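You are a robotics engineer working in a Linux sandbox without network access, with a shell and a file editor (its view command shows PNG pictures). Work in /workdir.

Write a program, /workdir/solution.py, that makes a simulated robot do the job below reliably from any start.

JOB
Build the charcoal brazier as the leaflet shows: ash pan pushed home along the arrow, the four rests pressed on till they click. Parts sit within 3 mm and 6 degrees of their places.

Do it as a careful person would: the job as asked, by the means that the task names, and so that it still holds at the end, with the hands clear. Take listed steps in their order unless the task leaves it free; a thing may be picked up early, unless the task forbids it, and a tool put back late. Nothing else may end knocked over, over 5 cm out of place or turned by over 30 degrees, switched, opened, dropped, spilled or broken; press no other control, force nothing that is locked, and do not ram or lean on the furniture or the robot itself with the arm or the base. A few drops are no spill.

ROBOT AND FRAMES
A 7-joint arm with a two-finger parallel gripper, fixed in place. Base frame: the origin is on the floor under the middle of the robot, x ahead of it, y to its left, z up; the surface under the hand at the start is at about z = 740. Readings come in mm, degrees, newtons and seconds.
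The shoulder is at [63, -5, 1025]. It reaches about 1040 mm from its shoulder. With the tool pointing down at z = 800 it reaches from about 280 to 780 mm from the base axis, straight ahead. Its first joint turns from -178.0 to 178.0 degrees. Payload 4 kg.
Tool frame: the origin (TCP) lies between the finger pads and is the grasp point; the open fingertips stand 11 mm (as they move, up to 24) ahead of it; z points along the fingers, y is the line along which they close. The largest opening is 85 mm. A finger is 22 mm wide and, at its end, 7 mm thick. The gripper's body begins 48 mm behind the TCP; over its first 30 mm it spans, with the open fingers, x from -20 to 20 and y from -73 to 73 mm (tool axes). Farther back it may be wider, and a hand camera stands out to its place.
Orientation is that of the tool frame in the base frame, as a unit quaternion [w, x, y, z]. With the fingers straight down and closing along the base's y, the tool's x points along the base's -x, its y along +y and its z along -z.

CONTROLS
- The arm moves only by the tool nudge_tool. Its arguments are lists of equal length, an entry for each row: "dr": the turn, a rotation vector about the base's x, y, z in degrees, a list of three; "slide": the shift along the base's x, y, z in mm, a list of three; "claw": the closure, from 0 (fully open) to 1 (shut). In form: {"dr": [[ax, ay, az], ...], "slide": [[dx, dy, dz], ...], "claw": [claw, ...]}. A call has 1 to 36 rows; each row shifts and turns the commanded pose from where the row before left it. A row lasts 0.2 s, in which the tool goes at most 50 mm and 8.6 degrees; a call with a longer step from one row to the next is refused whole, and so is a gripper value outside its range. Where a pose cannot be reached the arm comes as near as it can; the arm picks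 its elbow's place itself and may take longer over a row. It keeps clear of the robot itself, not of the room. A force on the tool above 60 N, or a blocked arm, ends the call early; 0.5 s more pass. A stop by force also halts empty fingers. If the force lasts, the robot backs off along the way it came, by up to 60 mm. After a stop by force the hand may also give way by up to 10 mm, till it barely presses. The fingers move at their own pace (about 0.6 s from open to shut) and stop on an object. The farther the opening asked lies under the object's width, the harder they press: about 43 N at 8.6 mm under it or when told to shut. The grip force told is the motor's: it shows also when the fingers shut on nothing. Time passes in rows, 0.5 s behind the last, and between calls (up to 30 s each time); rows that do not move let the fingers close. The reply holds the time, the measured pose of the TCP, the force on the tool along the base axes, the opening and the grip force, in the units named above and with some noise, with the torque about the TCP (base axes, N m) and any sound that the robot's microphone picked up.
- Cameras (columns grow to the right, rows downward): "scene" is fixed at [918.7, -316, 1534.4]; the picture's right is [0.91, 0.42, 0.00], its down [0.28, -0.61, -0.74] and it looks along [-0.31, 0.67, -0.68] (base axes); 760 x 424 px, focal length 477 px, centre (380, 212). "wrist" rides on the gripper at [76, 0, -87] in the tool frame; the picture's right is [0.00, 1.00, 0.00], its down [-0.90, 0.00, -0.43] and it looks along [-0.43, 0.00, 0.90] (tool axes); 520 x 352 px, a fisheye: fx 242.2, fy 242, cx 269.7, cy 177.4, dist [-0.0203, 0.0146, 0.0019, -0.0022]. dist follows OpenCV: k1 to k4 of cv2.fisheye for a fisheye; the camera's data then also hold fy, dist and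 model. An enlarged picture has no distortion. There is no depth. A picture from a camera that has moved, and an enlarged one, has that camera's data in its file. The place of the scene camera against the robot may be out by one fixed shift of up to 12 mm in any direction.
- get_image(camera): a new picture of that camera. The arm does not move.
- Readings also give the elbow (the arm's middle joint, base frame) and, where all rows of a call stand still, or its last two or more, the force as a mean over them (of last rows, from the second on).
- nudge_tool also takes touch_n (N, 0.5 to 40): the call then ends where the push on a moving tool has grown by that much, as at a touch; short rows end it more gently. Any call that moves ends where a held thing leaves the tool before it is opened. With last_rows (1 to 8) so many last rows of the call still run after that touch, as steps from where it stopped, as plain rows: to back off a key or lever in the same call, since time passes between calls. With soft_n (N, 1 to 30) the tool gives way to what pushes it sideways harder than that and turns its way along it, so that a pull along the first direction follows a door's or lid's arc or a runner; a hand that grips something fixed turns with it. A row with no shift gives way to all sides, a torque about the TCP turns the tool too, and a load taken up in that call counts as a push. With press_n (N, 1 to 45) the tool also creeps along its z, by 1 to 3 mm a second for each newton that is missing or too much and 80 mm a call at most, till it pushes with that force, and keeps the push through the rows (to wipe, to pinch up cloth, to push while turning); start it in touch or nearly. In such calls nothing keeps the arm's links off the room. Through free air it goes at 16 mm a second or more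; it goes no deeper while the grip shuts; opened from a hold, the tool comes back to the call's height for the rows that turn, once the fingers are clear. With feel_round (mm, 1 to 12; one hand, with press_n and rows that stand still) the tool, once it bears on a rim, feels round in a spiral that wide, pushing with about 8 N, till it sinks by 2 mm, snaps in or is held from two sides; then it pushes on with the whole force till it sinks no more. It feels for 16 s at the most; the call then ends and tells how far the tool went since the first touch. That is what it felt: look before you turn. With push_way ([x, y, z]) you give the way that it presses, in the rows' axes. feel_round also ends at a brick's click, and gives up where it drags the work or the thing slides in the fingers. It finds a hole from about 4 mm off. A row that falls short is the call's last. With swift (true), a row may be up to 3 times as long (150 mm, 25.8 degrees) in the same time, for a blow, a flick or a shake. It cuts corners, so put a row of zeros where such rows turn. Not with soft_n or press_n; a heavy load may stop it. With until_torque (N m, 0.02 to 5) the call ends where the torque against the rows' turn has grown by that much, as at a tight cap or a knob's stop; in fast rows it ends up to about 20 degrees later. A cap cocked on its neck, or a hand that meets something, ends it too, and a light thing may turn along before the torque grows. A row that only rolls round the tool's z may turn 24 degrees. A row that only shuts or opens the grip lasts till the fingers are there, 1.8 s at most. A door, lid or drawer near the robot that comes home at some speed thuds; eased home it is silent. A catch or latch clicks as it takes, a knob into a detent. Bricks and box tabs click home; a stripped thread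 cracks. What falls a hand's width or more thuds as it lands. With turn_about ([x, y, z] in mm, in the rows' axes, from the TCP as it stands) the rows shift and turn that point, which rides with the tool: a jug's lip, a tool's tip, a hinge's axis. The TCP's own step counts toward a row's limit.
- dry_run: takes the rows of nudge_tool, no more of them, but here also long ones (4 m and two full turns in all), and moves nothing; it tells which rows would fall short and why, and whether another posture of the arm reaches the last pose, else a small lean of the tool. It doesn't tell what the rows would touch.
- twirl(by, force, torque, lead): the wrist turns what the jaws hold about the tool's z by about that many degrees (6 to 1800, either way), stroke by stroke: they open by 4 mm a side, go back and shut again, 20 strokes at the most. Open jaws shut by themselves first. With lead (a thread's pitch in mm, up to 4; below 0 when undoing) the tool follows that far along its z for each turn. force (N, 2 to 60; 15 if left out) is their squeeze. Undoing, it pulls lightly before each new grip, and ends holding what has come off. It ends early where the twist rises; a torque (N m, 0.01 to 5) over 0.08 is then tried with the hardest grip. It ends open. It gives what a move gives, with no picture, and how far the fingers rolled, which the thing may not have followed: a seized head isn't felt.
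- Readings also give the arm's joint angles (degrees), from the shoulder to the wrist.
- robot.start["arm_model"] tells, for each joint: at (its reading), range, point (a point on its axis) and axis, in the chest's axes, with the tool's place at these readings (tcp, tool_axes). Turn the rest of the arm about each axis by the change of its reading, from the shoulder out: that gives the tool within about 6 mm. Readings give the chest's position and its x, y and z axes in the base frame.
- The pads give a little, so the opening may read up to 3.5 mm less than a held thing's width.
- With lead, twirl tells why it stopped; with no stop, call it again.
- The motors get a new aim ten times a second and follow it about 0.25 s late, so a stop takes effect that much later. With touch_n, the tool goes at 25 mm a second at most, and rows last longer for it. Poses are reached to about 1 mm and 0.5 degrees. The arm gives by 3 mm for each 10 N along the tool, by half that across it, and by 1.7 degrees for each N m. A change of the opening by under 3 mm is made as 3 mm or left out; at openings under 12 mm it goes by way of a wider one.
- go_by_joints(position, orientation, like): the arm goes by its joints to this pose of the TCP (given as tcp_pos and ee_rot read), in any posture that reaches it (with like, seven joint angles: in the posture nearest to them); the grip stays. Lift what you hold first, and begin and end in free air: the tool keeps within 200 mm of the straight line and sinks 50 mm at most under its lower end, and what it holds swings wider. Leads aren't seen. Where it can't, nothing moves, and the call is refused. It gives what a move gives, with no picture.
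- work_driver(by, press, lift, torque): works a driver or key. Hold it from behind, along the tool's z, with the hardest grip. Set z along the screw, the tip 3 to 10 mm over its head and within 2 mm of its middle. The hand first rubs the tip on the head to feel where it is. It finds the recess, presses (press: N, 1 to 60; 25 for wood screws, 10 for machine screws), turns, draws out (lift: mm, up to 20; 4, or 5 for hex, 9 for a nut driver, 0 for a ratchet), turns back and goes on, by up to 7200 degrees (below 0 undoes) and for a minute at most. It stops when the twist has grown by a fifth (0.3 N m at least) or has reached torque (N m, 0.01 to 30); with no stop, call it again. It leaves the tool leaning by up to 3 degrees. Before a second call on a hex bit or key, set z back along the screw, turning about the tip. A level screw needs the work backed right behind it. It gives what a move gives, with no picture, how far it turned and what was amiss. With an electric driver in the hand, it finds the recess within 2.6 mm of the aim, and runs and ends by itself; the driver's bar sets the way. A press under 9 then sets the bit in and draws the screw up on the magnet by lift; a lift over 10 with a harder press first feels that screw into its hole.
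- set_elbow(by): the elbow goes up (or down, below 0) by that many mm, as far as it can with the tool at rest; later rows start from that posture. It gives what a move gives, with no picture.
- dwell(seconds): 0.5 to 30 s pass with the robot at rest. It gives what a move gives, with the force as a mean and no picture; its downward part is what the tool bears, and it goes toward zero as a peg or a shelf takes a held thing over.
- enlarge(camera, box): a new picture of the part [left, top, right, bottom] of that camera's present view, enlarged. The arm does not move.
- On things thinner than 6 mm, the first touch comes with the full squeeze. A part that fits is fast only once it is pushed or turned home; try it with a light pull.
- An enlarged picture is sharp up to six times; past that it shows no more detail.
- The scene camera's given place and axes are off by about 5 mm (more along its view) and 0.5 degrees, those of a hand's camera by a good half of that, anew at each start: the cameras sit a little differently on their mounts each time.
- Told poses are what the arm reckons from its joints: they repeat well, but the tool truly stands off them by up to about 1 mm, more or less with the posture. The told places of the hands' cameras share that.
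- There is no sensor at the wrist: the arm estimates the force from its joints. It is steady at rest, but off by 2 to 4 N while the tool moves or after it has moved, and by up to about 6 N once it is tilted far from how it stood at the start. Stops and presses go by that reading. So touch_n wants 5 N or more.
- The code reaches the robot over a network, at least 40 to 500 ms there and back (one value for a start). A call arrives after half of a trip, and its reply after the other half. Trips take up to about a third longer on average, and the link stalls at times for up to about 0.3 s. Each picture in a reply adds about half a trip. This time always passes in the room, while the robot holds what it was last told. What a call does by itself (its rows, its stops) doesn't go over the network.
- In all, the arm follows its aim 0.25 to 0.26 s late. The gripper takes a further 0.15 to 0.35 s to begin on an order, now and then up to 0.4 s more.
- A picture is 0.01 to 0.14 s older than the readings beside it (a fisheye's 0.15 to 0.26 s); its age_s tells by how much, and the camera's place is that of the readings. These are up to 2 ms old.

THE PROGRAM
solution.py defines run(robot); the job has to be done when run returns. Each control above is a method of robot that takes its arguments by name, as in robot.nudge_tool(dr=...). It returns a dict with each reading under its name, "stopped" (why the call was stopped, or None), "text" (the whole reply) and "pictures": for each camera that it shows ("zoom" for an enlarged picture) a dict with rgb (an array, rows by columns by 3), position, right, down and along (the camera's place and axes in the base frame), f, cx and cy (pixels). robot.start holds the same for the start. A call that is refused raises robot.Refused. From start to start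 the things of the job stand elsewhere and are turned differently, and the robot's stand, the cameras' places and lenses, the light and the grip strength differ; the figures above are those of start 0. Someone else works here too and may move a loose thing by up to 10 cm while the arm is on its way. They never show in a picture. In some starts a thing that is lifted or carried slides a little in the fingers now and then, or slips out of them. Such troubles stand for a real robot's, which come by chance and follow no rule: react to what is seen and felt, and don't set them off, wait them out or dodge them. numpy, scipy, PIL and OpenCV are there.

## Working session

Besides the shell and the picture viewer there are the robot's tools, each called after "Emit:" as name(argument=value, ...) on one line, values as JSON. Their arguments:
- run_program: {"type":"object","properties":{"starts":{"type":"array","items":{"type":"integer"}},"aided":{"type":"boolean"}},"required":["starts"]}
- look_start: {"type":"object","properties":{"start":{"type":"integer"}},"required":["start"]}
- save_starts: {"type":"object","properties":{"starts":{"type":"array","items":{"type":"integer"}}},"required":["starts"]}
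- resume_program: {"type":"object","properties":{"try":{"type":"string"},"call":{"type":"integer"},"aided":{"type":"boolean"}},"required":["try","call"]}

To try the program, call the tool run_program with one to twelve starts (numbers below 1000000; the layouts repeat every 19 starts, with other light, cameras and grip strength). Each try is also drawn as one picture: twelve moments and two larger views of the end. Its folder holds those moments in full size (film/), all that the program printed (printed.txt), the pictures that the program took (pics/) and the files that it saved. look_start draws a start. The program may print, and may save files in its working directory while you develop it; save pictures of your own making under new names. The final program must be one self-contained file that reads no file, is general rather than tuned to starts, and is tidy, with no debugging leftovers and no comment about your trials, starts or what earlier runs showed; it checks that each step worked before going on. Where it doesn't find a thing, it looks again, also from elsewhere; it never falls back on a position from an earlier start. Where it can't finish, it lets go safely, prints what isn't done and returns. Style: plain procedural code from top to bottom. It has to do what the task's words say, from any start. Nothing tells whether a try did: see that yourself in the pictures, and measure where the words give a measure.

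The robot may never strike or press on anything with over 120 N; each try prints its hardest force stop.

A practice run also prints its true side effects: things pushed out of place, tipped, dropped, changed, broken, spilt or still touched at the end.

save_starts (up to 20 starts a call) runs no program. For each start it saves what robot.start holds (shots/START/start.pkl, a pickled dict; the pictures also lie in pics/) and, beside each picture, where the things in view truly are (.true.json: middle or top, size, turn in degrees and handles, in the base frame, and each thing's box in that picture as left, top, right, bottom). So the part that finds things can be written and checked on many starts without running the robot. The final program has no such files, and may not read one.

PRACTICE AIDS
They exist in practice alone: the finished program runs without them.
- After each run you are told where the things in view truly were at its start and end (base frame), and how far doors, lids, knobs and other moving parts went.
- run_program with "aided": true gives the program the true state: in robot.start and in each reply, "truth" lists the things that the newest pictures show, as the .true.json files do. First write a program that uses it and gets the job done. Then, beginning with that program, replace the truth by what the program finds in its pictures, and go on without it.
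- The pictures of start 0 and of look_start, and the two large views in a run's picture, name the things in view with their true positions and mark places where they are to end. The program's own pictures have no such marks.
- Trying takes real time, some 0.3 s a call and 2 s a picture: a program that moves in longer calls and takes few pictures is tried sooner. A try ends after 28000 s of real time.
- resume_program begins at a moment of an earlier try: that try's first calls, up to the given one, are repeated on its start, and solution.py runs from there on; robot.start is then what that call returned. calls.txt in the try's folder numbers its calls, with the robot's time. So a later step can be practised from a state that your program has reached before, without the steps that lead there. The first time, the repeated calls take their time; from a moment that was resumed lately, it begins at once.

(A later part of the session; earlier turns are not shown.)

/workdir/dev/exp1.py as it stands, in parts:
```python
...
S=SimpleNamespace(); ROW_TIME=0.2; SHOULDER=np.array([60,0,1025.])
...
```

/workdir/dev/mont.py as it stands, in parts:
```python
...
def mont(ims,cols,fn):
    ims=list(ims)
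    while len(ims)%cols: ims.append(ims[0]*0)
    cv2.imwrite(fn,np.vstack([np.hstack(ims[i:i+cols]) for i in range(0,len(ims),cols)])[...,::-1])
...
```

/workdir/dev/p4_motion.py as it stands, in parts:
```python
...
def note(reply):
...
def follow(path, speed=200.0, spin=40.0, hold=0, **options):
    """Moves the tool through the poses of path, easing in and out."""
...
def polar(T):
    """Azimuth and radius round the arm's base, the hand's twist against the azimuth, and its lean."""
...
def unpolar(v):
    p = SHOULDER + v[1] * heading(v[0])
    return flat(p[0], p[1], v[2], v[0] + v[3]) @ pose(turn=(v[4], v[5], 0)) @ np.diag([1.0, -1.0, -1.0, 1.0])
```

```bash
cd /workdir; cat dev/fitdims.py dev/dims1.py dev/dims2.py dev/explib.py dev/mont.py dev/grip.py; cat shots/0/pics/000_scene.true.json | head -c 3000
```

```text
exec(open('dev/p1_geom.py').read())
import pickle,sys
from scipy.optimize import least_squares
sys.path.insert(0,'dev')
from mont import mont
np.set_printoptions(precision=2,suppress=True,linewidth=200)
def camT(s): 
    T=from_axes(s['position'],s['right'],s['down'],s['along']); u,_,v=np.linalg.svd(T[:3,:3]); T[:3,:3]=u@v; return T
def proj(s,C,P):
    q=put(inv(C),P); return q[:,:2]/q[:,2:]*s['f']+[s['cx'],s['cy']]
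def edges(s,uv,n,w):
    img=s.setdefault('img',cv2.GaussianBlur(np.sqrt(s['rgb'].astype(np.float32)+4)*16,(0,0),0.7))
    t=np.c_[-n[:,1],n[:,0]]; o=np.arange(-w-1,w+1.01,0.5)
    prof=0
    for k in (-2,-1,0,1,2):
        q=(uv[:,None]+n[:,None]*o[None,:,None]+k*t[:,None]).astype(np.float32)
        prof=prof+cv2.remap(img,q[...,0],q[...,1],cv2.INTER_LINEAR,borderMode=cv2.BORDER_REPLICATE)/5
    g=np.linalg.norm(prof[:,2:]-prof[:,:-2],axis=2); o=o[1:-1]
    pk=(g[:,1:-1]>g[:,:-2])&(g[:,1:-1]>=g[:,2:])&(g[:,1:-1]>5)
    sc=np.where(pk,np.minimum(g[:,1:-1],40)*np.exp(-(o[1:-1]/w)**2*1.5),0)
    i=sc.argmax(1)+1; r=np.arange(len(uv)); a,b,c=g[r,i-1],g[r,i],g[r,i+1]
    return o[i]+0.25*(a-c)/np.minimum(a-2*b+c,-1e-6), np.where(sc.max(1)>0,np.minimum(b/25,1),0)
def fitdims(jobs,params,free,ws=(8,5,3,2,2)):
    "jobs: (shot, builder(params)->(shape,T)); params has mount m0..m5"
    def geo(p):
        M=pose([p['m0'],p['m1'],p['m2']],[p['m3'],p['m4'],p['m5']]); cache={}; out=[]
        for s,b in jobs:
            if b not in cache: cache[b]=b(p)
            m,T=cache[b]; C=inv(T)@camT(s)@(M if s.get('wrist',True) else np.eye(4))@pose([p.get('%s_%d'%(id(s),k),0) for k in range(3)])
            P,W=outline(m,C[:3,3]); out.append((m,C,P,W,proj(s,C,P)))
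        return out
    for w in ws:
        G=geo(params); obs=[]
        for (s,b),(m,C,P,W,uv) in zip(jobs,G):
            t=proj(s,C,P+W*0.1)-uv; n=unit(np.c_[-t[:,1],t[:,0]])
            ok=~hidden(P,C[:3,3],m['solids'])&(uv>4).all(1)&(uv<np.array(s['rgb'].shape[1::-1])-4).all(1)
            d,wt=edges(s,uv,n,w); obs.append((n,d,wt*ok,ok))
        J=[]
        for k in free:
            for h in (0.02,-0.02):
                G2=geo({**params,k:params[k]+h})
                if all(len(a[4])==len(b[4]) for a,b in zip(G,G2)): break
            J.append(np.concatenate([((b[4]-a[4])*o[0]).sum(1)/h for a,b,o in zip(G,G2,obs)]))
        J=np.array(J).T; d=np.concatenate([o[1] for o in obs]); wt=np.concatenate([o[2] for o in obs]); x=np.zeros(len(free))
        for it in range(8):
            ww=wt/(1+((d-J@x)/(w/3))**2)**2
            H=J.T@(J*ww[:,None])+np.eye(len(free))*0.3
            x=np.linalg.solve(H,J.T@(ww*d))
        for k,v in zip(free,x): params[k]+=v
    sd=np.sqrt(np.diag(np.linalg.inv(H)))
    print('rms',np.sqrt((ww*(d-J@x)**2).sum()/ww.sum()),' '.join('%s=%.2f(%.2f)'%(k,params[k],e) for k,e in zip(free,sd) if not k[0].isdigit()))
    ims=[]
    for (s,b),(m,C,P,W,uv),o in zip(jobs,geo(params),obs):
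        im=s['rgb'].copy()
        if len(uv)==len(o[3]):
          for q,dd,k,v in zip(uv,o[1],o[2],o[3]):
            if v: cv2.circle(im,tuple((q*16).astype(int)),14,(0,255,0) if k>0 and abs(dd)<1 else (255,0,255),-1,cv2.LINE_AA,4)
        ims.append(im)
    return ims
exec(open('dev/fitdims.py').read())
S,T=pickle.load(open('dev/shots0.pkl','rb')); TT={t['name'].split()[-1]:t for t in T}
P=dict(m0=0,m1=0,m2=0,m3=0,m4=0,m5=0)
for n,t in TT.items(): P.update({n+'x':t['centre'][0],n+'y':t['centre'][1],n+'a':t['yaw']})
def at(p,n): return flat(p[n+'x'],p[n+'y'],740,p[n+'a'])
P.update(pz=16,pin=74,pr=3,at=-22,ab=-54,aw=20,an=-46,ri=45,ro=50,rz=24,b0=51,b1=55,bz=28,bw=50,po=83,ptop=106)
def frame(p):
    m=shape(); add_line(m,square(90,p['pz']),True); add_solid(m,box((-90,90),(-90,90),(p['pz']-3,p['pz'])))
    add_line(m,[(0,p['at'],p['pz']),(p['aw'],p['ab'],p['pz']),(0,p['an'],p['pz']),(-p['aw'],p['ab'],p['pz'])],True,2)
    for s in (-1,1):
        for x in ('ri','ro'): add_line(m,[(s*p[x],-45,p['rz']),(s*p[x],48,p['rz'])])
        for u in (-1,1):
            add_rod(m,(s*p['pin'],u*p['pin'],110),(s*p['pin'],u*p['pin'],121),p['pr'],8)
            add_solid(m,box((s*64,s*p['po']),(u*64,u*p['po']),(16,p['ptop'])))
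    add_line(m,rect((-p['bw'],p['bw']),(p['b0'],p['b1']),p['bz']),True)
    return m,at(p,'frame')
P.update(fz=50,fi=64,h=74,hr=4.5,bi=32,bz0=3,t0=83,t1=87,tw=22)
def bowl(p):
    m=shape(); z=p['fz']; add_line(m,square(88,z),True); add_line(m,square(p['fi'],z),True); add_line(m,square(p['bi'],p['bz0']),True)
    for k in range(4):
        R=flat(0,0,0,90*k); add_ring(m,put(R,(p['h'],p['h'],z)),p['hr']); add_solid(m,put(R,box((p['fi'],88),(-88,88),(z-2,z))))
    for s in (-1,1):
        add_line(m,rect((s*p['t0'],s*p['t1']),(-p['tw'],p['tw']),70),True,2); add_solid(m,box((s*p['t0'],s*p['t1']),(-p['tw'],p['tw']),(z,70)))
        for u in (-1,1): add_line(m,[(s*p['t0'],u*p['tw'],z),(s*p['t0'],u*p['tw'],70)],step=2)
    return m,at(p,'bowl')
P.update(pw=42.5,pb=75.5,pf=-48,ph=28,pt=2.2,f0=-50.5,f1=-48.5,kr=12,kz=17,k0=-59,k1=-76,fh=35)
def pan(p):
    m=shape(); add_line(m,rect((-p['pw'],p['pw']),(p['pf'],p['pb']),p['ph']),True); t=p['pt']
    add_line(m,rect((-p['pw']+t,p['pw']-t),(p['pf']+t,p['pb']-t),p['ph']),True)
    add_solid(m,box((-p['pw'],p['pw']),(p['pf'],p['pb']),(0,p['ph'])))
    add_line(m,rect((-53,53),(p['f0'],p['f1']),p['fh']),True); add_solid(m,box((-53,53),(p['f0'],p['f1']),(0,p['fh'])))
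    for s in (-1,1): add_line(m,[(s*53,p['f0'],0),(s*53,p['f0'],p['fh'])])
    add_rod(m,(0,p['k0']-3,p['kz']),(0,p['k1']+2,p['kz']),p['kr'],8); add_ring(m,(0,p['k1'],p['kz']),p['kr']-1,1)
    return m,at(p,'pan')
P.update(gro=99,gri=96,gz=12,hx=98,hz=37,hr2=3,hy=23,hx0=97,hy0=25,gb=98)
def griddle(p):
    m=shape(); add_ring(m,(0,0,p['gz']),p['gro'],2,90); add_ring(m,(0,0,p['gz']),p['gri'],2,90); add_ring(m,(0,0,0.5),p['gb'],2,90)
    add_solid(m,np.vstack([circle((0,0,0),p['gb'],2,40),circle((0,0,p['gz']),p['gro'],2,40)]))
    for s in (-1,1):
        add_rod(m,(s*p['hx'],-17,p['hz']),(s*p['hx'],17,p['hz']),p['hr2'],12)
        for u in (-1,1): add_rod(m,(s*p['hx0'],u*p['hy0'],14),(s*p['hx'],u*p['hy'],31),p['hr2'],8)
    return m,at(p,'griddle')
P.update(gt=6,sr=7.5,pitch=11.6,bw2=2.8,ge=31)
def grate(p):
    m=shape(); z=p['gt']; add_line(m,square(38,z),True,2); add_solid(m,box((-38,38),(-38,38),(0,z)))
    for k in range(-3,4):
        for s in (-1,1):
            if abs(k)<3 or s*k<0: add_line(m,[(k*p['pitch']+s*p['bw2'],-p['ge'],z),(k*p['pitch']+s*p['bw2'],p['ge'],z)])
    for s in (-1,1): add_line(m,[(-30,s*p['ge'],z),(30,s*p['ge'],z)])
    add_ring(m,(0,0,32),p['sr'],2,24); add_rod(m,(0,0,z),(0,0,32),p['sr'],10)
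    return m,at(p,'grate')
P.update(rt=22,rs=5,rs2=28,rtip=2.3,rg=16)
def rest(p):
    m=shape(); add_ring(m,(0,0,p['rt']),12.8,2,40); add_ring(m,(0,0,0),13,2,40); add_rod(m,(0,0,0),(0,0,p['rt']),13,12)
    add_rod(m,(0,0,p['rt']),(0,0,p['rs2']),p['rs'],5); add_ring(m,(0,0,p['rs2']),p['rs'],2,20); add_ring(m,(0,0,31),p['rtip'],2,12)
    return m,at(p,'rest')
B=dict(frame=frame,bowl=bowl,pan=pan,griddle=griddle,grate=grate,rest=rest)
jobs=[(s,B[s['tag']]) for s in S if s['tag'] in B]
if __name__=='__main__':
    poses=[n+k for n in B for k in 'xya' if n+k!='resta']; mount=['m%d'%i for i in range(6)]
    fitdims(jobs,P,mount,(10,8,6))
    fitdims(jobs,P,mount+poses,(6,4))
    per=['%s_%d'%(id(s),k) for s,b in jobs for k in range(2)]
    P.update({k:0 for k in per})
    dims=[k for k in P if k not in per+mount and not any(k in (n+'x',n+'y',n+'a') for n in TT)]
    ims=fitdims(jobs,P,mount+poses+per+dims,(5,4,3,2,2))
    print(np.array([P[k] for k in per]))
    pickle.dump({k:v for k,v in P.items() if k not in per},open('dev/P.pkl','wb'))
    mont([ims[i] for i in (0,3,5,8,9,12,15,16,18)],3,'pics/a.png')
src=open('dev/dims1.py').read().split("B=dict(")[0].replace('shots0','shots8')
exec(src)
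t=[t for t in T if 'rest' in t['name']][1]; P.update(restx=t['centre'][0],resty=t['centre'][1])
P.update(pz=16,pin=75,at=-23,ab=-56,aw=21,ri=45,ro=51,rz=23,b0=50,b1=54,bz=29,bw=51,fz=50,fi=62,h=75,hr=4,bi=31,t0=83.5,t1=87.5,tw=22,
 pw=42.5,pb=76,ph=30,pbw=41,pbb=74.5,f0=-51.5,f1=-49,kz=18,gro=99,gri=97,gz=11,gb=99,hx=97.5,hz=36.5,hy=21.5,hx0=96,hy0=22,hr2=3,gt=5,sr=8,pitch=11.7,bw2=3,ge=32,rt=21,rs2=28,rg=16,pr=3,ptip=1.4,co=81,cz=100,fo=80.5,fe=61,ft=106)
def post(p):
    m,T=frame(p); m['solids']=m['solids'][:1]
    for k in range(4):
        R=flat(0,0,0,90*k); c=p['co']
        add_ring(m,put(R,(p['pin'],p['pin'],126)),p['ptip'],2,8)
        add_line(m,put(R,[(69,c,p['cz']),(c,c,p['cz']),(c,69,p['cz'])]),step=1.5); add_line(m,put(R,[(c,c,20),(c,c,p['cz'])]))
        add_line(m,put(R,[(p['fo'],p['fe'],p['ft']),(p['fo'],68,p['ft'])]),step=1); add_line(m,put(R,[(p['fe'],p['fo'],p['ft']),(68,p['fo'],p['ft'])]),step=1)
        add_solid(m,put(R,box((61,78.5),(71.5,78.5),(16,100)))); add_solid(m,put(R,box((71.5,78.5),(61,78.5),(16,100)))); add_solid(m,put(R,box((69,c),(69,c),(16,100))))
    return m,T
def pan2(p):
    m,T=pan(p); m['solids'][0]=shape()['solids']; del m['solids'][0]
    lo=rect((-p['pbw'],p['pbw']),(p['pf'],p['pbb']),0.5); add_line(m,lo,True)
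    add_solid(m,np.vstack([lo,rect((-p['pw'],p['pw']),(p['pf'],p['pb']),p['ph'])]))
    add_line(m,[(-53,p['f0'],0.3),(53,p['f0'],0.3)])
    return m,T
def rest2(p):
    m,T=rest(p); add_ring(m,(0,0,p['rg']),13,2,40); return m,T
P.update(fronta=-45,ft1=0,ft2=0,ft3=0,ft4=0,fy1=0,fy2=40,fy3=83.5,fy4=123.5,ch=3,fhz=63,fhp=16,fhr=4,oz=33,ow=46,wz=45,r0=8,r1=16,r1r=3,r2=28,r2r=2.5,rk=68,rkz=30,rk0=-12,rk1=138,wb=8)
def rack(p):
    m=shape()
    for i in range(4):
        A=pose((0,p['fy%d'%(i+1)]*(i>0),p['wb']+45),(p['ft%d'%(i+1)],0,0)); c=p['ch']
        for y in (-1,1): add_line(m,put(A,[(-68,y,-20),(-68,y,45-c),(-68+c,y,45),(68-c,y,45),(68,y,45-c),(68,y,-20)]),step=3)
        add_solid(m,put(A,box((-68,68),(-1,1),(-45,45))))
        for y in (-1,1):
            k=shape()
            if i==0:
                for j in range(-3,4): add_ring(k,(j*p['fhp'],y,p['fhz']-45),p['fhr'],1,12)
                add_line(k,[(-p['ow'],y,-20),(-p['ow'],y,p['oz']-45),(p['ow'],y,p['oz']-45),(p['ow'],y,-20)],step=2)
            else:
                add_ring(k,(0,y,p['wz']-45),p['r0'],1,16)
                for j in range(8): add_ring(k,(p['r1']*np.sin(j*np.pi/4),y,p['wz']-45+p['r1']*np.cos(j*np.pi/4)),p['r1r'],1,8)
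                for j in range(12): add_ring(k,(p['r2']*np.sin(j*np.pi/6),y,p['wz']-45+p['r2']*np.cos(j*np.pi/6)),p['r2r'],1,8)
            m['points']=np.vstack([m['points'],put(A,k['points'])]); m['ways']=np.vstack([m['ways'],k['ways']@A[:3,:3].T])
    add_line(m,rect((-p['rk'],p['rk']),(p['rk0'],p['rk1']),p['rkz']),True); add_solid(m,box((-p['rk'],p['rk']),(p['rk0'],p['rk1']),(0,p['rkz'])))
    return m,at(p,'front')
B=dict(frame=post,post=post,bowl=bowl,pan=pan2,griddle=griddle,handle=griddle,grate=grate,rest=rest2,front=rack)
jobs=[(s,B[s['tag']]) for s in S if s['tag'] in B and s['tag']!='front']
poses=[n+k for n in ('frame','bowl','pan','griddle','grate','rest') for k in 'xya' if n+k!='resta']; mount=['m%d'%i for i in range(6)]
fitdims([j for j in jobs if j[0]['tag'] in('frame','bowl','grate')],P,mount,(10,8,6))
fitdims(jobs,P,mount+poses,(10,6))
per=['%s_%d'%(id(s),k) for s,b in jobs for k in range(2) if s['tag'] not in('post','handle')]
P.update({k:0 for k in per})
keys=list(P); rk=keys[keys.index('ft1'):keys.index('wb')+1]
dims=[k for k in P if k not in per+mount+rk and not any(k in (n+'x',n+'y',n+'a') for n in TT)]
ims=fitdims(jobs,P,mount+poses+dims,(8,5,4))
ims=fitdims(jobs,P,mount+poses+per+dims,(4,3,2,2))
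print(np.array([P[k] for k in per]))
j2=[(s,rack) for s in S if s['tag']=='front']
fitdims(j2,P,['frontx','fronty','ft1','ft2','ft3','ft4'],(10,8,6))
im2=fitdims(j2,P,['frontx','fronty']+[k for k in rk if k!='fy1'],(10,8,6,4,3,2))
tags=[j[0]['tag'] for j in jobs]
mont([ims[1],ims[tags.index('pan')],ims[tags.index('handle')],im2[0],im2[3],im2[1]],3,'pics/a.png')
import numpy as np, time, pickle
from scipy.spatial.transform import Rotation as Rot
def pose(r):
    q=r['ee_rot']; return np.array(r['tcp_pos'],float), Rot.from_quat([q[1],q[2],q[3],q[0]]).as_matrix()
def rz(a): return Rot.from_euler('z',a,degrees=True).as_matrix()
def rv(v): return Rot.from_rotvec(v,degrees=True).as_matrix()
DOWN=np.diag([-1.,1,-1])
S={}
def note(r):
    S['r']=r; return r
def brief(r):
    return ' '.join(f"{k}={r[k]}" for k in ('time_s','tcp_pos','contact_force','ft_torque','finger_gap','gripper_force','joint angles','stopped'))
def move(robot,p,R,claw=None,step=35,turn=8,hold=1,**kw):
    if claw is not None: S['claw']=claw
    p0,R0=pose(S['r'])
    d=np.array(p,float)-p0; w=Rot.from_matrix(R@R0.T).as_rotvec(degrees=True)
    n=int(max(1,np.ceil(np.linalg.norm(d)/step),np.ceil(np.linalg.norm(w)/turn)))
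    while n>0:
        k=min(n,34) ; 
        N=n if k==n else n
        r=robot.nudge_tool(dr=[(w/n).tolist()]*k+[[0,0,0]]*hold,slide=[(d/n).tolist()]*k+[[0,0,0]]*hold,claw=[S.get('claw',0)]*(k+hold),**kw)
        note(r)
        d=d*(1-k/n); w=w*(1-k/n); n-=k
        if r['stopped']: break
    return r
def quat(R):
    q=Rot.from_matrix(R).as_quat(); return [q[3],q[0],q[1],q[2]]
CAM_P=np.array([76,0,-87.]); 
a=np.array([-0.4288,0,0.9034]); CAM_R=np.array([[0,1,0],np.cross(a,[0,1,0]),a]).T
def view_pose(target,az,el,dist):
    "camera looks at target from azimuth az (direction of look), pitched el below the horizon"
    al=np.array([np.cos(np.radians(el))*np.cos(np.radians(az)),np.cos(np.radians(el))*np.sin(np.radians(az)),-np.sin(np.radians(el))])
    right=np.array([-np.sin(np.radians(az)),np.cos(np.radians(az)),0])
    return al,right
def cam_to_tool(c,al,right):
    Rc=np.array([right,np.cross(al,right),al]).T
    R=Rc@CAM_R.T
    return c-R@CAM_P,R
def fish(p,cam):
    v=np.atleast_2d(p)-cam['position']; x,y,z=v@cam['right'],v@cam['down'],v@cam['along']
    r=np.hypot(x,y)+1e-9; t=np.arctan2(r,z); k=cam['dist']; td=t*(1+k[0]*t**2+k[1]*t**4+k[2]*t**6+k[3]*t**8)
    return np.c_[cam['cx']+cam['f']*td*x/r,cam['cy']+cam['fy']*td*y/r]
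SHOTS=[]
def shot(robot,tag,half):
    c=(269.7,177.4)
    r=robot.enlarge(camera='wrist',box=[int(c[0]-half),int(c[1]-half),int(c[0]+half),int(c[1]+half)])
    z=r['pictures']['zoom']; z['tag']=tag; z['pose']=pose(S['r']); SHOTS.append(z)
def go(robot,p,R):
    try:
        note(robot.go_by_joints(position=list(map(float,p)),orientation=quat(R)))
        note(robot.dwell(seconds=0.5)); return True
    except robot.Refused as e:
        print('refused',np.round(p),str(e)[:100]); return False
def zoom_at(robot,cam,pt,rad,tag):
    if cam=='wrist':
        p,R=pose(S['r']); Rc=R@CAM_R; c=dict(robot.start['pictures']['wrist']); c.update(position=p+R@CAM_P,right=Rc[:,0],down=Rc[:,1],along=Rc[:,2])
        u,v=fish(np.array(pt,float),c)[0]; W,H=520,352
    else:
        c=robot.start['pictures']['scene']; q=np.array(pt)-c['position']; u=c['cx']+c['f']*(q@c['right'])/(q@c['along']); v=c['cy']+c['f']*(q@c['down'])/(q@c['along']); W,H=760,424
    h=c['f']*rad/np.linalg.norm(pt-c['position'])
    b=[int(max(0,u-h)),int(max(0,v-h)),int(min(W,u+h)),int(min(H,v+h))]
    try: z=robot.enlarge(camera=cam,box=b)['pictures']['zoom']
    except robot.Refused as e: print(e); return
    z['tag']=tag; z['pose']=pose(S['r']); z['wrist']=cam=='wrist'; z['box']=b; SHOTS.append(z)
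import pickle,sys,cv2,numpy as np
def mont(ims,cols,fn):
    ims=list(ims)
    while len(ims)%cols: ims.append(ims[0]*0)
    cv2.imwrite(fn,np.vstack([np.hstack(ims[i:i+cols]) for i in range(0,len(ims),cols)])[...,::-1])
if __name__=='__main__':
    S,T=pickle.load(open('dev/shots0.pkl','rb'))
    print([(i,s['tag']) for i,s in enumerate(S)])
    mont([s['rgb'] for s in S if s['tag']=='frame'][:6],3,'pics/a.png')
exec(open('dev/fitdims.py').read())
G=pickle.load(open('dev/grip.pkl','rb'))
def hand(gap):
    g=gap/2; tip=24-13*(gap/85)**2.2; out=[]
    for s in (-1,1):
        out.append(box((-11,11),(s*g,s*(g+7)),(tip-38,tip)))
        out.append(np.vstack([box((-11,11),(s*(g+7),),(tip-20,)),box((-13.5,13.5),(s*(g+2),s*(g+18)),(tip-38,tip-52))]))
        out.append(np.vstack([box((-19.5,19.5),(s*(g+2),s*(g+14)),(tip-44,)),box((-19.5,19.5),(s*6,s*19),(-85,))]))
        out.append(np.vstack([box((-13.5,13.5),(s*(g+12),s*(g+24)),(tip-48,)),box((-13.5,13.5),(s*(52+gap*.12),s*(65+gap*.1)),(-72-gap*.12,-84-gap*.12))]))
    out.append(box((-30,30),(-42,42),(-75,-140)))
    out.append(box((62,98),(-22,22),(-80,-118)))
    return out
ims=[]
for gap,T,z in G:
    im=z['rgb'].copy(); C=inv(T)@camT(z)
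    for c in hand(gap)[:None if im.shape[1]>600 else -1]:
        if (put(inv(C),c)[:,2]<3).any(): continue
        h=cv2.convexHull(proj(z,C,c).astype(np.int32)); cv2.polylines(im,[h],True,(0,255,0),1)
    ims.append(cv2.resize(im[:,120:640] if im.shape[1]>600 else im,(520,520 if im.shape[1]<600 else 424)))
ims=[np.vstack([i,np.zeros((520-len(i),520,3),np.uint8)]) for i in ims]
mont([ims[i] for i in (0,1,3,5,6,2)],3,'pics/a.png')
{"time_s": 0.0, "things": [{"name": "brazier frame", "centre": [604.0, 405.0, 803.0], "size": [180.0, 180.0, 126.0], "yaw": -129.0, "tilt": 0, "foot_top_z": [740.0, 866.0], "box": [339, 163, 444, 268]}, {"name": "brazier front", "centre": [236.0, 419.0, 793.0], "size": [136.0, 2.0, 90.0], "yaw": -45.0, "tilt": 2, "foot_top_z": [748.0, 838.0], "box": [249, 144, 267, 201]}, {"name": "brazier wall", "centre": [264.0, 448.0, 793.0], "size": [136.0, 2.0, 90.0], "yaw": -45.0, "tilt": 2, "foot_top_z": [748.0, 838.0], "box": [265, 140, 283, 197]}, {"name": "brazier wall", "centre": [295.0, 479.0, 793.0], "size": [136.0, 2.0, 90.0], "yaw": -45.0, "tilt": 2, "foot_top_z": [748.0, 838.0], "box": [283, 137, 299, 193]}, {"name": "brazier wall", "centre": [323.0, 507.0, 793.0], "size": [136.0, 2.0, 90.0], "yaw": -45.0, "tilt": 2, "foot_top_z": [748.0, 838.0], "box": [298, 134, 314, 189]}, {"name": "ash pan", "centre": [436.0, 265.0, 757.0], "size": [106.0, 153.0, 35.0], "yaw": -163.0, "tilt": 0, "foot_top_z": [740.0, 775.0], "box": [266, 219, 325, 279]}, {"name": "fire bowl", "centre": [486.0, 707.0, 775.0], "size": [176.0, 176.0, 70.0], "yaw": 108.0, "tilt": 0, "foot_top_z": [740.0, 810.0], "box": [358, 113, 428, 161]}, {"name": "fire grate", "centre": [675.0, 38.0, 756.0], "size": [76.0, 76.0, 32.0], "yaw": 53.0, "tilt": 0, "foot_top_z": [740.0, 772.0], "box":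 [316, 351, 373, 406]}, {"name": "round griddle", "centre": [761.0, 220.0, 760.0], "size": [202.0, 198.0, 40.0], "yaw": -64.0, "tilt": 0, "foot_top_z": [740.0, 780.0], "box": [375, 265, 477, 361]}, {"name": "griddle rest", "centre": [279.0, 682.0, 755.0], "size": [26.0, 26.0, 31.0], "yaw": 168.0, "tilt": 0, "foot_top_z": [740.0, 771.0], "box": [321, 130, 330, 142]}, {"name": "griddle rest", "centre": [228.0, 644.0, 755.0], "size": [26.0, 26.0, 31.0], "yaw": -14.0, "tilt": 0, "foot_top_z": [740.0, 771.0], "box": [300, 133, 309, 145]}, {"name": "griddle rest", "centre": [434.0, 497.0, 755.0], "size": [26.0, 26.0, 31.0], "yaw": -117.0, "tilt": 0, "foot_top_z": [740.0, 771.0], "box": [338, 180, 348, 193]}, {"name": "griddle rest", "centre": [558.0, 94.0, 755.0], "size": [26.0, 26.0, 31.0], "yaw": 9.0, "tilt": 0, "foot_top_z": [740.0, 771.0], "box": [295, 318, 310, 336]}]}
```

View /workdir/start0/pics/000_scene.png

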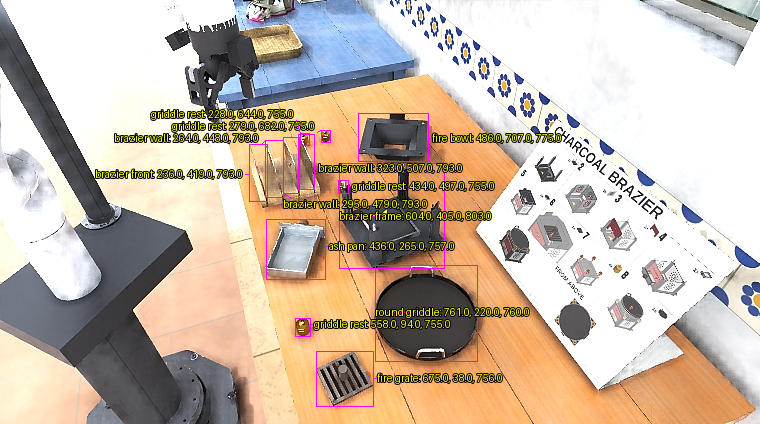

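```bash
cd /workdir; cat > dev/lay.py <<'E'
import json,numpy as np
L={}
for n in range(19):
    t=json.load(open(f'shots/{n}/pics/000_scene.true.json'))['things']
    L[n]=t
if __name__=='__main__':
  for n,t in L.items():
    s=''
    for a in t:
        nm=a['name'].split()[-1]
        if nm=='wall': continue
        x,y=a['centre'][0]-60,a['centre'][1]
        s+=' %s(%d,%d%s)'%(nm[:4],np.degrees(np.arctan2(y,x)),np.hypot(x,y),'' if nm=='rest' else ',%d'%a['yaw'])
    print(n,len(t),s)
E
python3 dev/lay.py; python3 -c "
import pickle
for n in range(19):
    s=pickle.load(open(f'/workdir/shots/{n}/start.pkl','rb')); print(n,s['tcp_pos'],s['joint angles'][6],s['pictures']['scene']['position'],s['pictures']['scene']['f'])
print(s.keys()); print({k:v for k,v in s['pictures']['wrist'].items() if k!='rgb'})
"
```

```text
0 13  fram(36,678,-129) fron(67,454,-45) pan(35,460,-163) bowl(58,825,108) grat(3,616,53) grid(17,734,-64) rest(72,716) rest(75,665) rest(53,622) rest(10,506)
1 13  fram(48,663,46) fron(75,431,-45) pan(28,584,-27) bowl(63,858,-105) grat(48,461,12) grid(10,733,-65) rest(91,633) rest(79,749) rest(64,633) rest(8,504)
2 13  fram(30,595,22) fron(65,342,-45) pan(23,409,53) bowl(54,670,119) grat(-10,630,18) grid(8,698,51) rest(63,521) rest(77,439) rest(72,597) rest(6,438)
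3 13  fram(43,660,-62) fron(72,476,-45) pan(44,437,-104) bowl(59,814,47) grat(13,529,54) grid(20,729,-152) rest(62,637) rest(87,639) rest(59,491) rest(5,731)
4 13  fram(38,612,49) fron(69,408,-45) pan(31,429,137) bowl(58,772,-115) grat(10,494,-1) grid(10,728,-137) rest(45,427) rest(81,481) rest(89,662) rest(-3,657)
5 13  fram(1,605,-101) fron(38,450,-90) pan(-13,410,-15) bowl(23,848,-178) grat(-36,508,-87) grid(-31,694,-169) rest(50,577) rest(47,643) rest(18,605) rest(-51,556)
6 13  fram(34,635,-49) fron(69,408,-45) pan(28,451,32) bowl(58,738,135) grat(-3,596,178) grid(12,712,-22) rest(46,553) rest(72,810) rest(81,584) rest(10,513)
7 13  fram(22,484,131) fron(49,321,-45) pan(4,601,-46) bowl(43,667,-44) grat(-18,753,50) grid(-6,814,-52) rest(55,584) rest(52,499) rest(62,532) rest(-5,632)
8 13  fram(33,545,-40) fron(65,342,-45) pan(7,489,-42) bowl(61,657,38) grat(-4,548,-61) grid(1,741,145) rest(49,605) rest(26,398) rest(84,539) rest(-14,605)
9 13  fram(-6,553,-79) fron(30,352,-90) pan(-19,368,92) bowl(12,672,3) grat(-30,480,-89) grid(-38,663,173) rest(31,638) rest(15,529) rest(38,564) rest(-55,622)
10 13  fram(36,430,-144) fron(69,408,-45) pan(30,664,-97) bowl(52,689,-156) grat(4,494,-43) grid(8,735,4) rest(77,589) rest(69,751) rest(86,497) rest(17,565)
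11 13  fram(20,576,133) fron(40,372,-45) pan(0,595,-41) bowl(44,688,-139) grat(11,770,-54) grid(-4,881,92) rest(57,448) rest(61,369) rest(23,419) rest(-15,722)
12 13  fram(57,683,108) fron(86,491,-45) pan(42,399,138) bowl(70,912,52) grat(37,606,-163) grid(14,697,-54) rest(81,681) rest(64,428) rest(89,702) rest(25,539)
13 14  fram(10,478,-70) fron(54,345,-90) pan(14,252,-41) bowl(34,682,-40) grat(-23,272,113) grid(-37,544,18) rest(65,474) rest(54,609) rest(52,665) rest(-15,425) leaf(-11,743,-86)
14 13  fram(50,436,-133) fron(75,431,-45) pan(22,426,51) bowl(50,790,113) grat(32,612,-157) grid(11,651,44) rest(81,604) rest(64,733) rest(84,780) rest(-1,514)
15 13  fram(55,661,-35) fron(82,530,-45) pan(57,429,-159) bowl(69,822,129) grat(13,549,-12) grid(33,675,-47) rest(91,617) rest(68,557) rest(84,753) rest(37,460)
16 13  fram(38,652,-46) fron(69,408,-45) pan(29,463,5) bowl(58,766,75) grat(20,702,57) grid(6,769,144) rest(91,569) rest(57,604) rest(82,710) rest(-5,572)
17 13  fram(34,643,60) fron(56,377,-45) pan(21,447,-92) bowl(58,730,157) grat(18,652,-29) grid(0,735,-127) rest(39,485) rest(54,558) rest(75,519) rest(5,487)
18 13  fram(-5,484,-90) fron(42,341,-90) pan(-2,293,9) bowl(22,672,-96) grat(-51,464,-166) grid(-37,610,-99) rest(49,679) rest(30,571) rest(45,531) rest(-58,611)
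0 [382.0, 238.0, 1115.1] 141.8 [ 918.7 -316.  1534.4] 477.2
1 [435.1, 149.7, 1092.9] 137.4 [-125.9  360.7 1788.2] 376.2
2 [281.8, 363.4, 1089.0] 121.5 [ 687.8 -517.3 1403.4] 437.9
3 [379.2, 275.4, 1026.3] 135.9 [-593.1  652.7 2227.1] 582.5
4 [263.6, 376.3, 1046.2] 118.0 [ 742.4 -201.9 1751.5] 430.6
5 [420.7, -185.6, 1072.3] -144.7 [ -76.1  805.9 1869.2] 582.5
6 [475.0, 23.5, 1096.0] 145.1 [-107.5  547.2 1680.9] 454.2
7 [426.6, 286.7, 1005.7] 136.1 [ 813.2 -684.2 1393.4] 452.3
8 [319.5, 331.0, 1100.4] 129.3 [-334.7  381.2 1497.1] 504.0
9 [362.9, -282.4, 1110.5] -132.4 [ 126.9  447.5 1623.1] 479.6
10 [332.7, 317.3, 1074.0] 130.8 [ 596.5 -683.1 1877.5] 582.5
11 [304.5, 332.1, 1032.4] 125.1 [ 872.4 -786.7 1888.3] 582.5
12 [294.8, 360.8, 1105.5] 123.8 [-387.3  261.  1416.8] 582.5
13 [505.8, -103.2, 1027.8] -148.9 [ 244.9 -732.6 1577.8] 440.8
14 [542.1, 37.0, 1007.4] 152.7 [-353.7  327.  1538.6] 582.5
15 [349.1, 277.6, 1109.0] 135.5 [-127.8  746.1 1698.4] 418.9
16 [384.5, 253.5, 1113.7] 140.7 [ 768.1 -461.4 1541. ] 476.4
17 [457.1, 45.6, 1065.4] 153.1 [ 925.9 -369.2 1576.6] 443.5
18 [466.4, 155.4, 1021.0] 140.6 [ -66.3 -691.1 1450.4] 462.9
dict_keys(['stopped', 'text', 'time_s', 'tcp_pos', 'ee_rot', 'contact_force', 'ft_torque', 'finger_gap', 'gripper_force', 'joint angles', 'elbow', 'chest position', 'chest axes', 'pictures', 'arm_model'])
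{'position': array([ 389.9,  156.7, 1107.3]), 'right': array([ 1.4e-03,  1.0e+00, -2.0e-04]), 'down': array([ 0.9019, -0.0011,  0.4318]), 'along': array([ 4.318e-01, -9.000e-04, -9.019e-01]), 'f': 242.2, 'cx': 269.7, 'cy': 177.4, 'fy': 242.0, 'dist': array([-0.0203,  0.0146,  0.0019, -0.0022]), 'model': 'fisheye', 'age_s': 0.235}
```

```bash
cd /workdir; python3 -c "
import pickle,sys,cv2,numpy as np
sys.path.insert(0,'dev')
from mont import mont
ims=[]
for n in range(19):
    s=pickle.load(open(f'shots/{n}/start.pkl','rb')); ims.append(cv2.resize(s['pictures']['scene']['rgb'],(475,265),interpolation=cv2.INTER_AREA))
mont(ims,4,'pics/a.png')
"
```

```text
(no output)
```

View /workdir/pics/a.png

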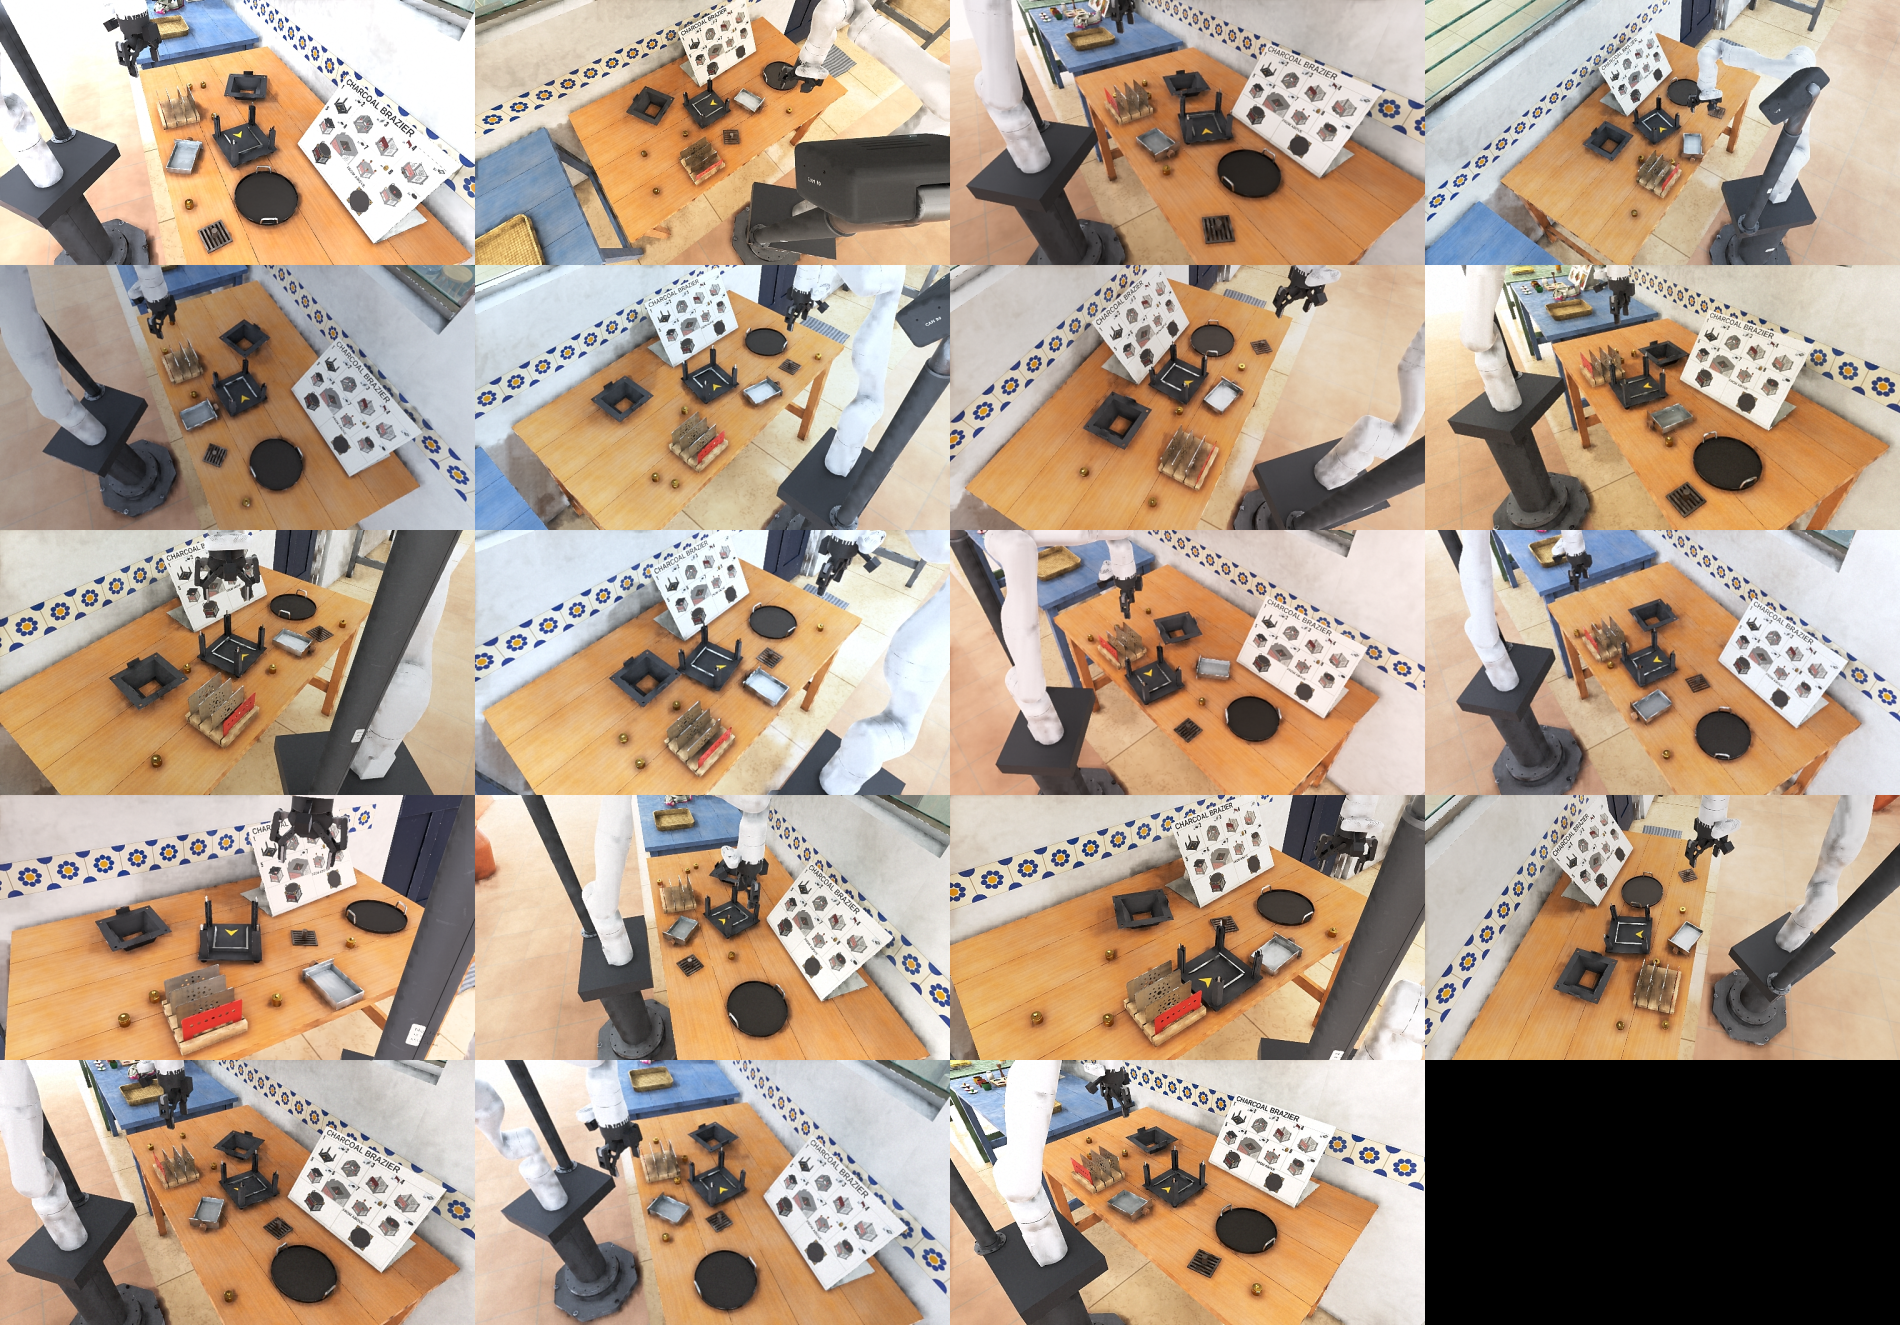

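```bash
cd /workdir; cat > dev/exp3b.py <<'E'
def run(robot):
    S.robot=robot; S.claw=1; note(robot.start)
    a=polar(S.tool); psi=90*np.sign(S.reply['joint angles'][6]); out=[]
    azs=[-52,-18,16,50,84]
    if a[0]>17: azs=azs[::-1]
    for az in azs:
        a=polar(S.tool)
        if abs(a[3]-S.reply['joint angles'][6])>180: a[3]-=360*np.sign(a[3])
        b=np.array([az-12*np.sign(psi),500,1170,psi,0,-10])
        follow([unpolar(a+(b-a)*t) for t in np.linspace(0,1,12)],speed=240,hold=2)
        r=robot.enlarge(camera='wrist',box=[100,0,440,250]); z=r['pictures']['zoom']; z['tool']=S.tool; z['gap']=S.gap; z['truth']=r.get('truth'); out.append(z)
        if S.reply['stopped'] or abs(polar(S.tool)-b).max()>3: print(np.round(polar(S.tool)-b),S.reply['stopped'],z['f'])
    pickle.dump(out,open('survey.pkl','wb'))
E
cat dev/p1_geom.py dev/p4_motion.py dev/exp1.py dev/exp3b.py > solution.py; python3 - <<'E'
import json
print({json.load(open(f'/workdir/shots/{n}/pics/000_scene.true.json'))['things'][0]['foot_top_z'][0] for n in range(19)})
E
```

```text
{740.0}
```

Emit:
run_program(starts=[19,24], aided=true)

```text
start 19: the program ran to its end; ended at 17 s after 10 calls; force stops 0; side effects: none; picture: runs/010_start19/film.png
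truly, at the start (base frame, mm): brazier frame middle [604.0, 405.0, 803.0], turned -129.0 degrees; brazier front middle [235.0, 419.0, 793.0], turned -45.0 degrees; brazier wall middle [264.0, 448.0, 793.0], turned -45.0 degrees; brazier wall middle [295.0, 479.0, 793.0], turned -45.0 degrees; brazier wall middle [323.0, 507.0, 793.0], turned -45.0 degrees; ash pan middle [436.0, 265.0, 757.0], turned -163.0 degrees; fire bowl middle [486.0, 707.0, 775.0], turned 108.0 degrees; fire grate middle [675.0, 39.0, 756.0], turned 53.0 degrees; round griddle middle [760.0, 220.0, 760.0], turned -64.0 degrees; griddle rest middle [278.0, 682.0, 755.0], turned 168.0 degrees; griddle rest middle [228.0, 644.0, 755.0], turned -14.0 degrees; griddle rest middle [434.0, 497.0, 755.0], turned -117.0 degrees; griddle rest middle [558.0, 94.0, 755.0], turned 9.0 degrees
truly, at the end (base frame, mm): brazier frame middle [604.0, 405.0, 803.0], turned -129.0 degrees; brazier front middle [235.0, 419.0, 793.0], turned -45.0 degrees; brazier wall middle [264.0, 448.0, 793.0], turned -45.0 degrees; brazier wall middle [295.0, 479.0, 793.0], turned -45.0 degrees; brazier wall middle [323.0, 507.0, 793.0], turned -45.0 degrees; ash pan middle [436.0, 265.0, 757.0], turned -163.0 degrees; fire bowl middle [486.0, 707.0, 775.0], turned 108.0 degrees; fire grate middle [675.0, 39.0, 756.0], turned 53.0 degrees; round griddle middle [760.0, 220.0, 760.0], turned -64.0 degrees; griddle rest middle [278.0, 682.0, 755.0], turned 168.0 degrees; griddle rest middle [228.0, 644.0, 755.0], turned -14.0 degrees; griddle rest middle [434.0, 497.0, 755.0], turned -117.0 degrees; griddle rest middle [558.0, 94.0, 755.0], turned 9.0 degrees

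start 24: the program ran to its end; ended at 16 s after 10 calls; force stops 0; side effects: none; picture: runs/010_start24/film.png
truly, at the start (base frame, mm): brazier frame middle [665.0, 15.0, 803.0], turned -101.0 degrees; brazier front middle [413.0, 280.0, 793.0], turned -90.0 degrees; brazier wall middle [453.0, 280.0, 793.0], turned -90.0 degrees; brazier wall middle [497.0, 280.0, 793.0], turned -90.0 degrees; brazier wall middle [537.0, 280.0, 793.0], turned -90.0 degrees; ash pan middle [459.0, -98.0, 757.0], turned -15.0 degrees; fire bowl middle [839.0, 336.0, 775.0], turned -178.0 degrees; fire grate middle [469.0, -302.0, 756.0], turned -87.0 degrees; round griddle middle [650.0, -367.0, 760.0], turned -169.0 degrees; griddle rest middle [427.0, 446.0, 755.0], turned 102.0 degrees; griddle rest middle [495.0, 474.0, 755.0], turned 152.0 degrees; griddle rest middle [633.0, 197.0, 755.0], turned -49.0 degrees; griddle rest middle [408.0, -434.0, 755.0], turned 88.0 degrees
truly, at the end (base frame, mm): brazier frame middle [665.0, 15.0, 803.0], turned -101.0 degrees; brazier front middle [413.0, 280.0, 793.0], turned -90.0 degrees; brazier wall middle [453.0, 280.0, 793.0], turned -90.0 degrees; brazier wall middle [497.0, 280.0, 793.0], turned -90.0 degrees; brazier wall middle [537.0, 280.0, 793.0], turned -90.0 degrees; ash pan middle [459.0, -98.0, 757.0], turned -15.0 degrees; fire bowl middle [839.0, 336.0, 775.0], turned -178.0 degrees; fire grate middle [469.0, -302.0, 756.0], turned -87.0 degrees; round griddle middle [650.0, -367.0, 760.0], turned -169.0 degrees; griddle rest middle [427.0, 446.0, 755.0], turned 102.0 degrees; griddle rest middle [495.0, 474.0, 755.0], turned 152.0 degrees; griddle rest middle [633.0, 197.0, 755.0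], turned -49.0 degrees; griddle rest middle [408.0, -434.0, 755.0], turned 88.0 degrees
```

```bash
cd /workdir; python3 -c "
import pickle,sys,cv2,numpy as np
sys.path.insert(0,'dev')
from mont import mont
ims=[]
for d in ('010_start19','010_start24'):
    V=pickle.load(open(f'runs/{d}/survey.pkl','rb')); ims+=[cv2.resize(v['rgb'],None,fx=.75,fy=.75,interpolation=cv2.INTER_AREA) for v in V]
print(V[0]['f'],V[0]['cx'],V[0]['cy'],V[0]['rgb'].shape)
mont(ims,5,'pics/a.png')
"
```

```text
230.5 259.1 351.9 (520, 520, 3)
```

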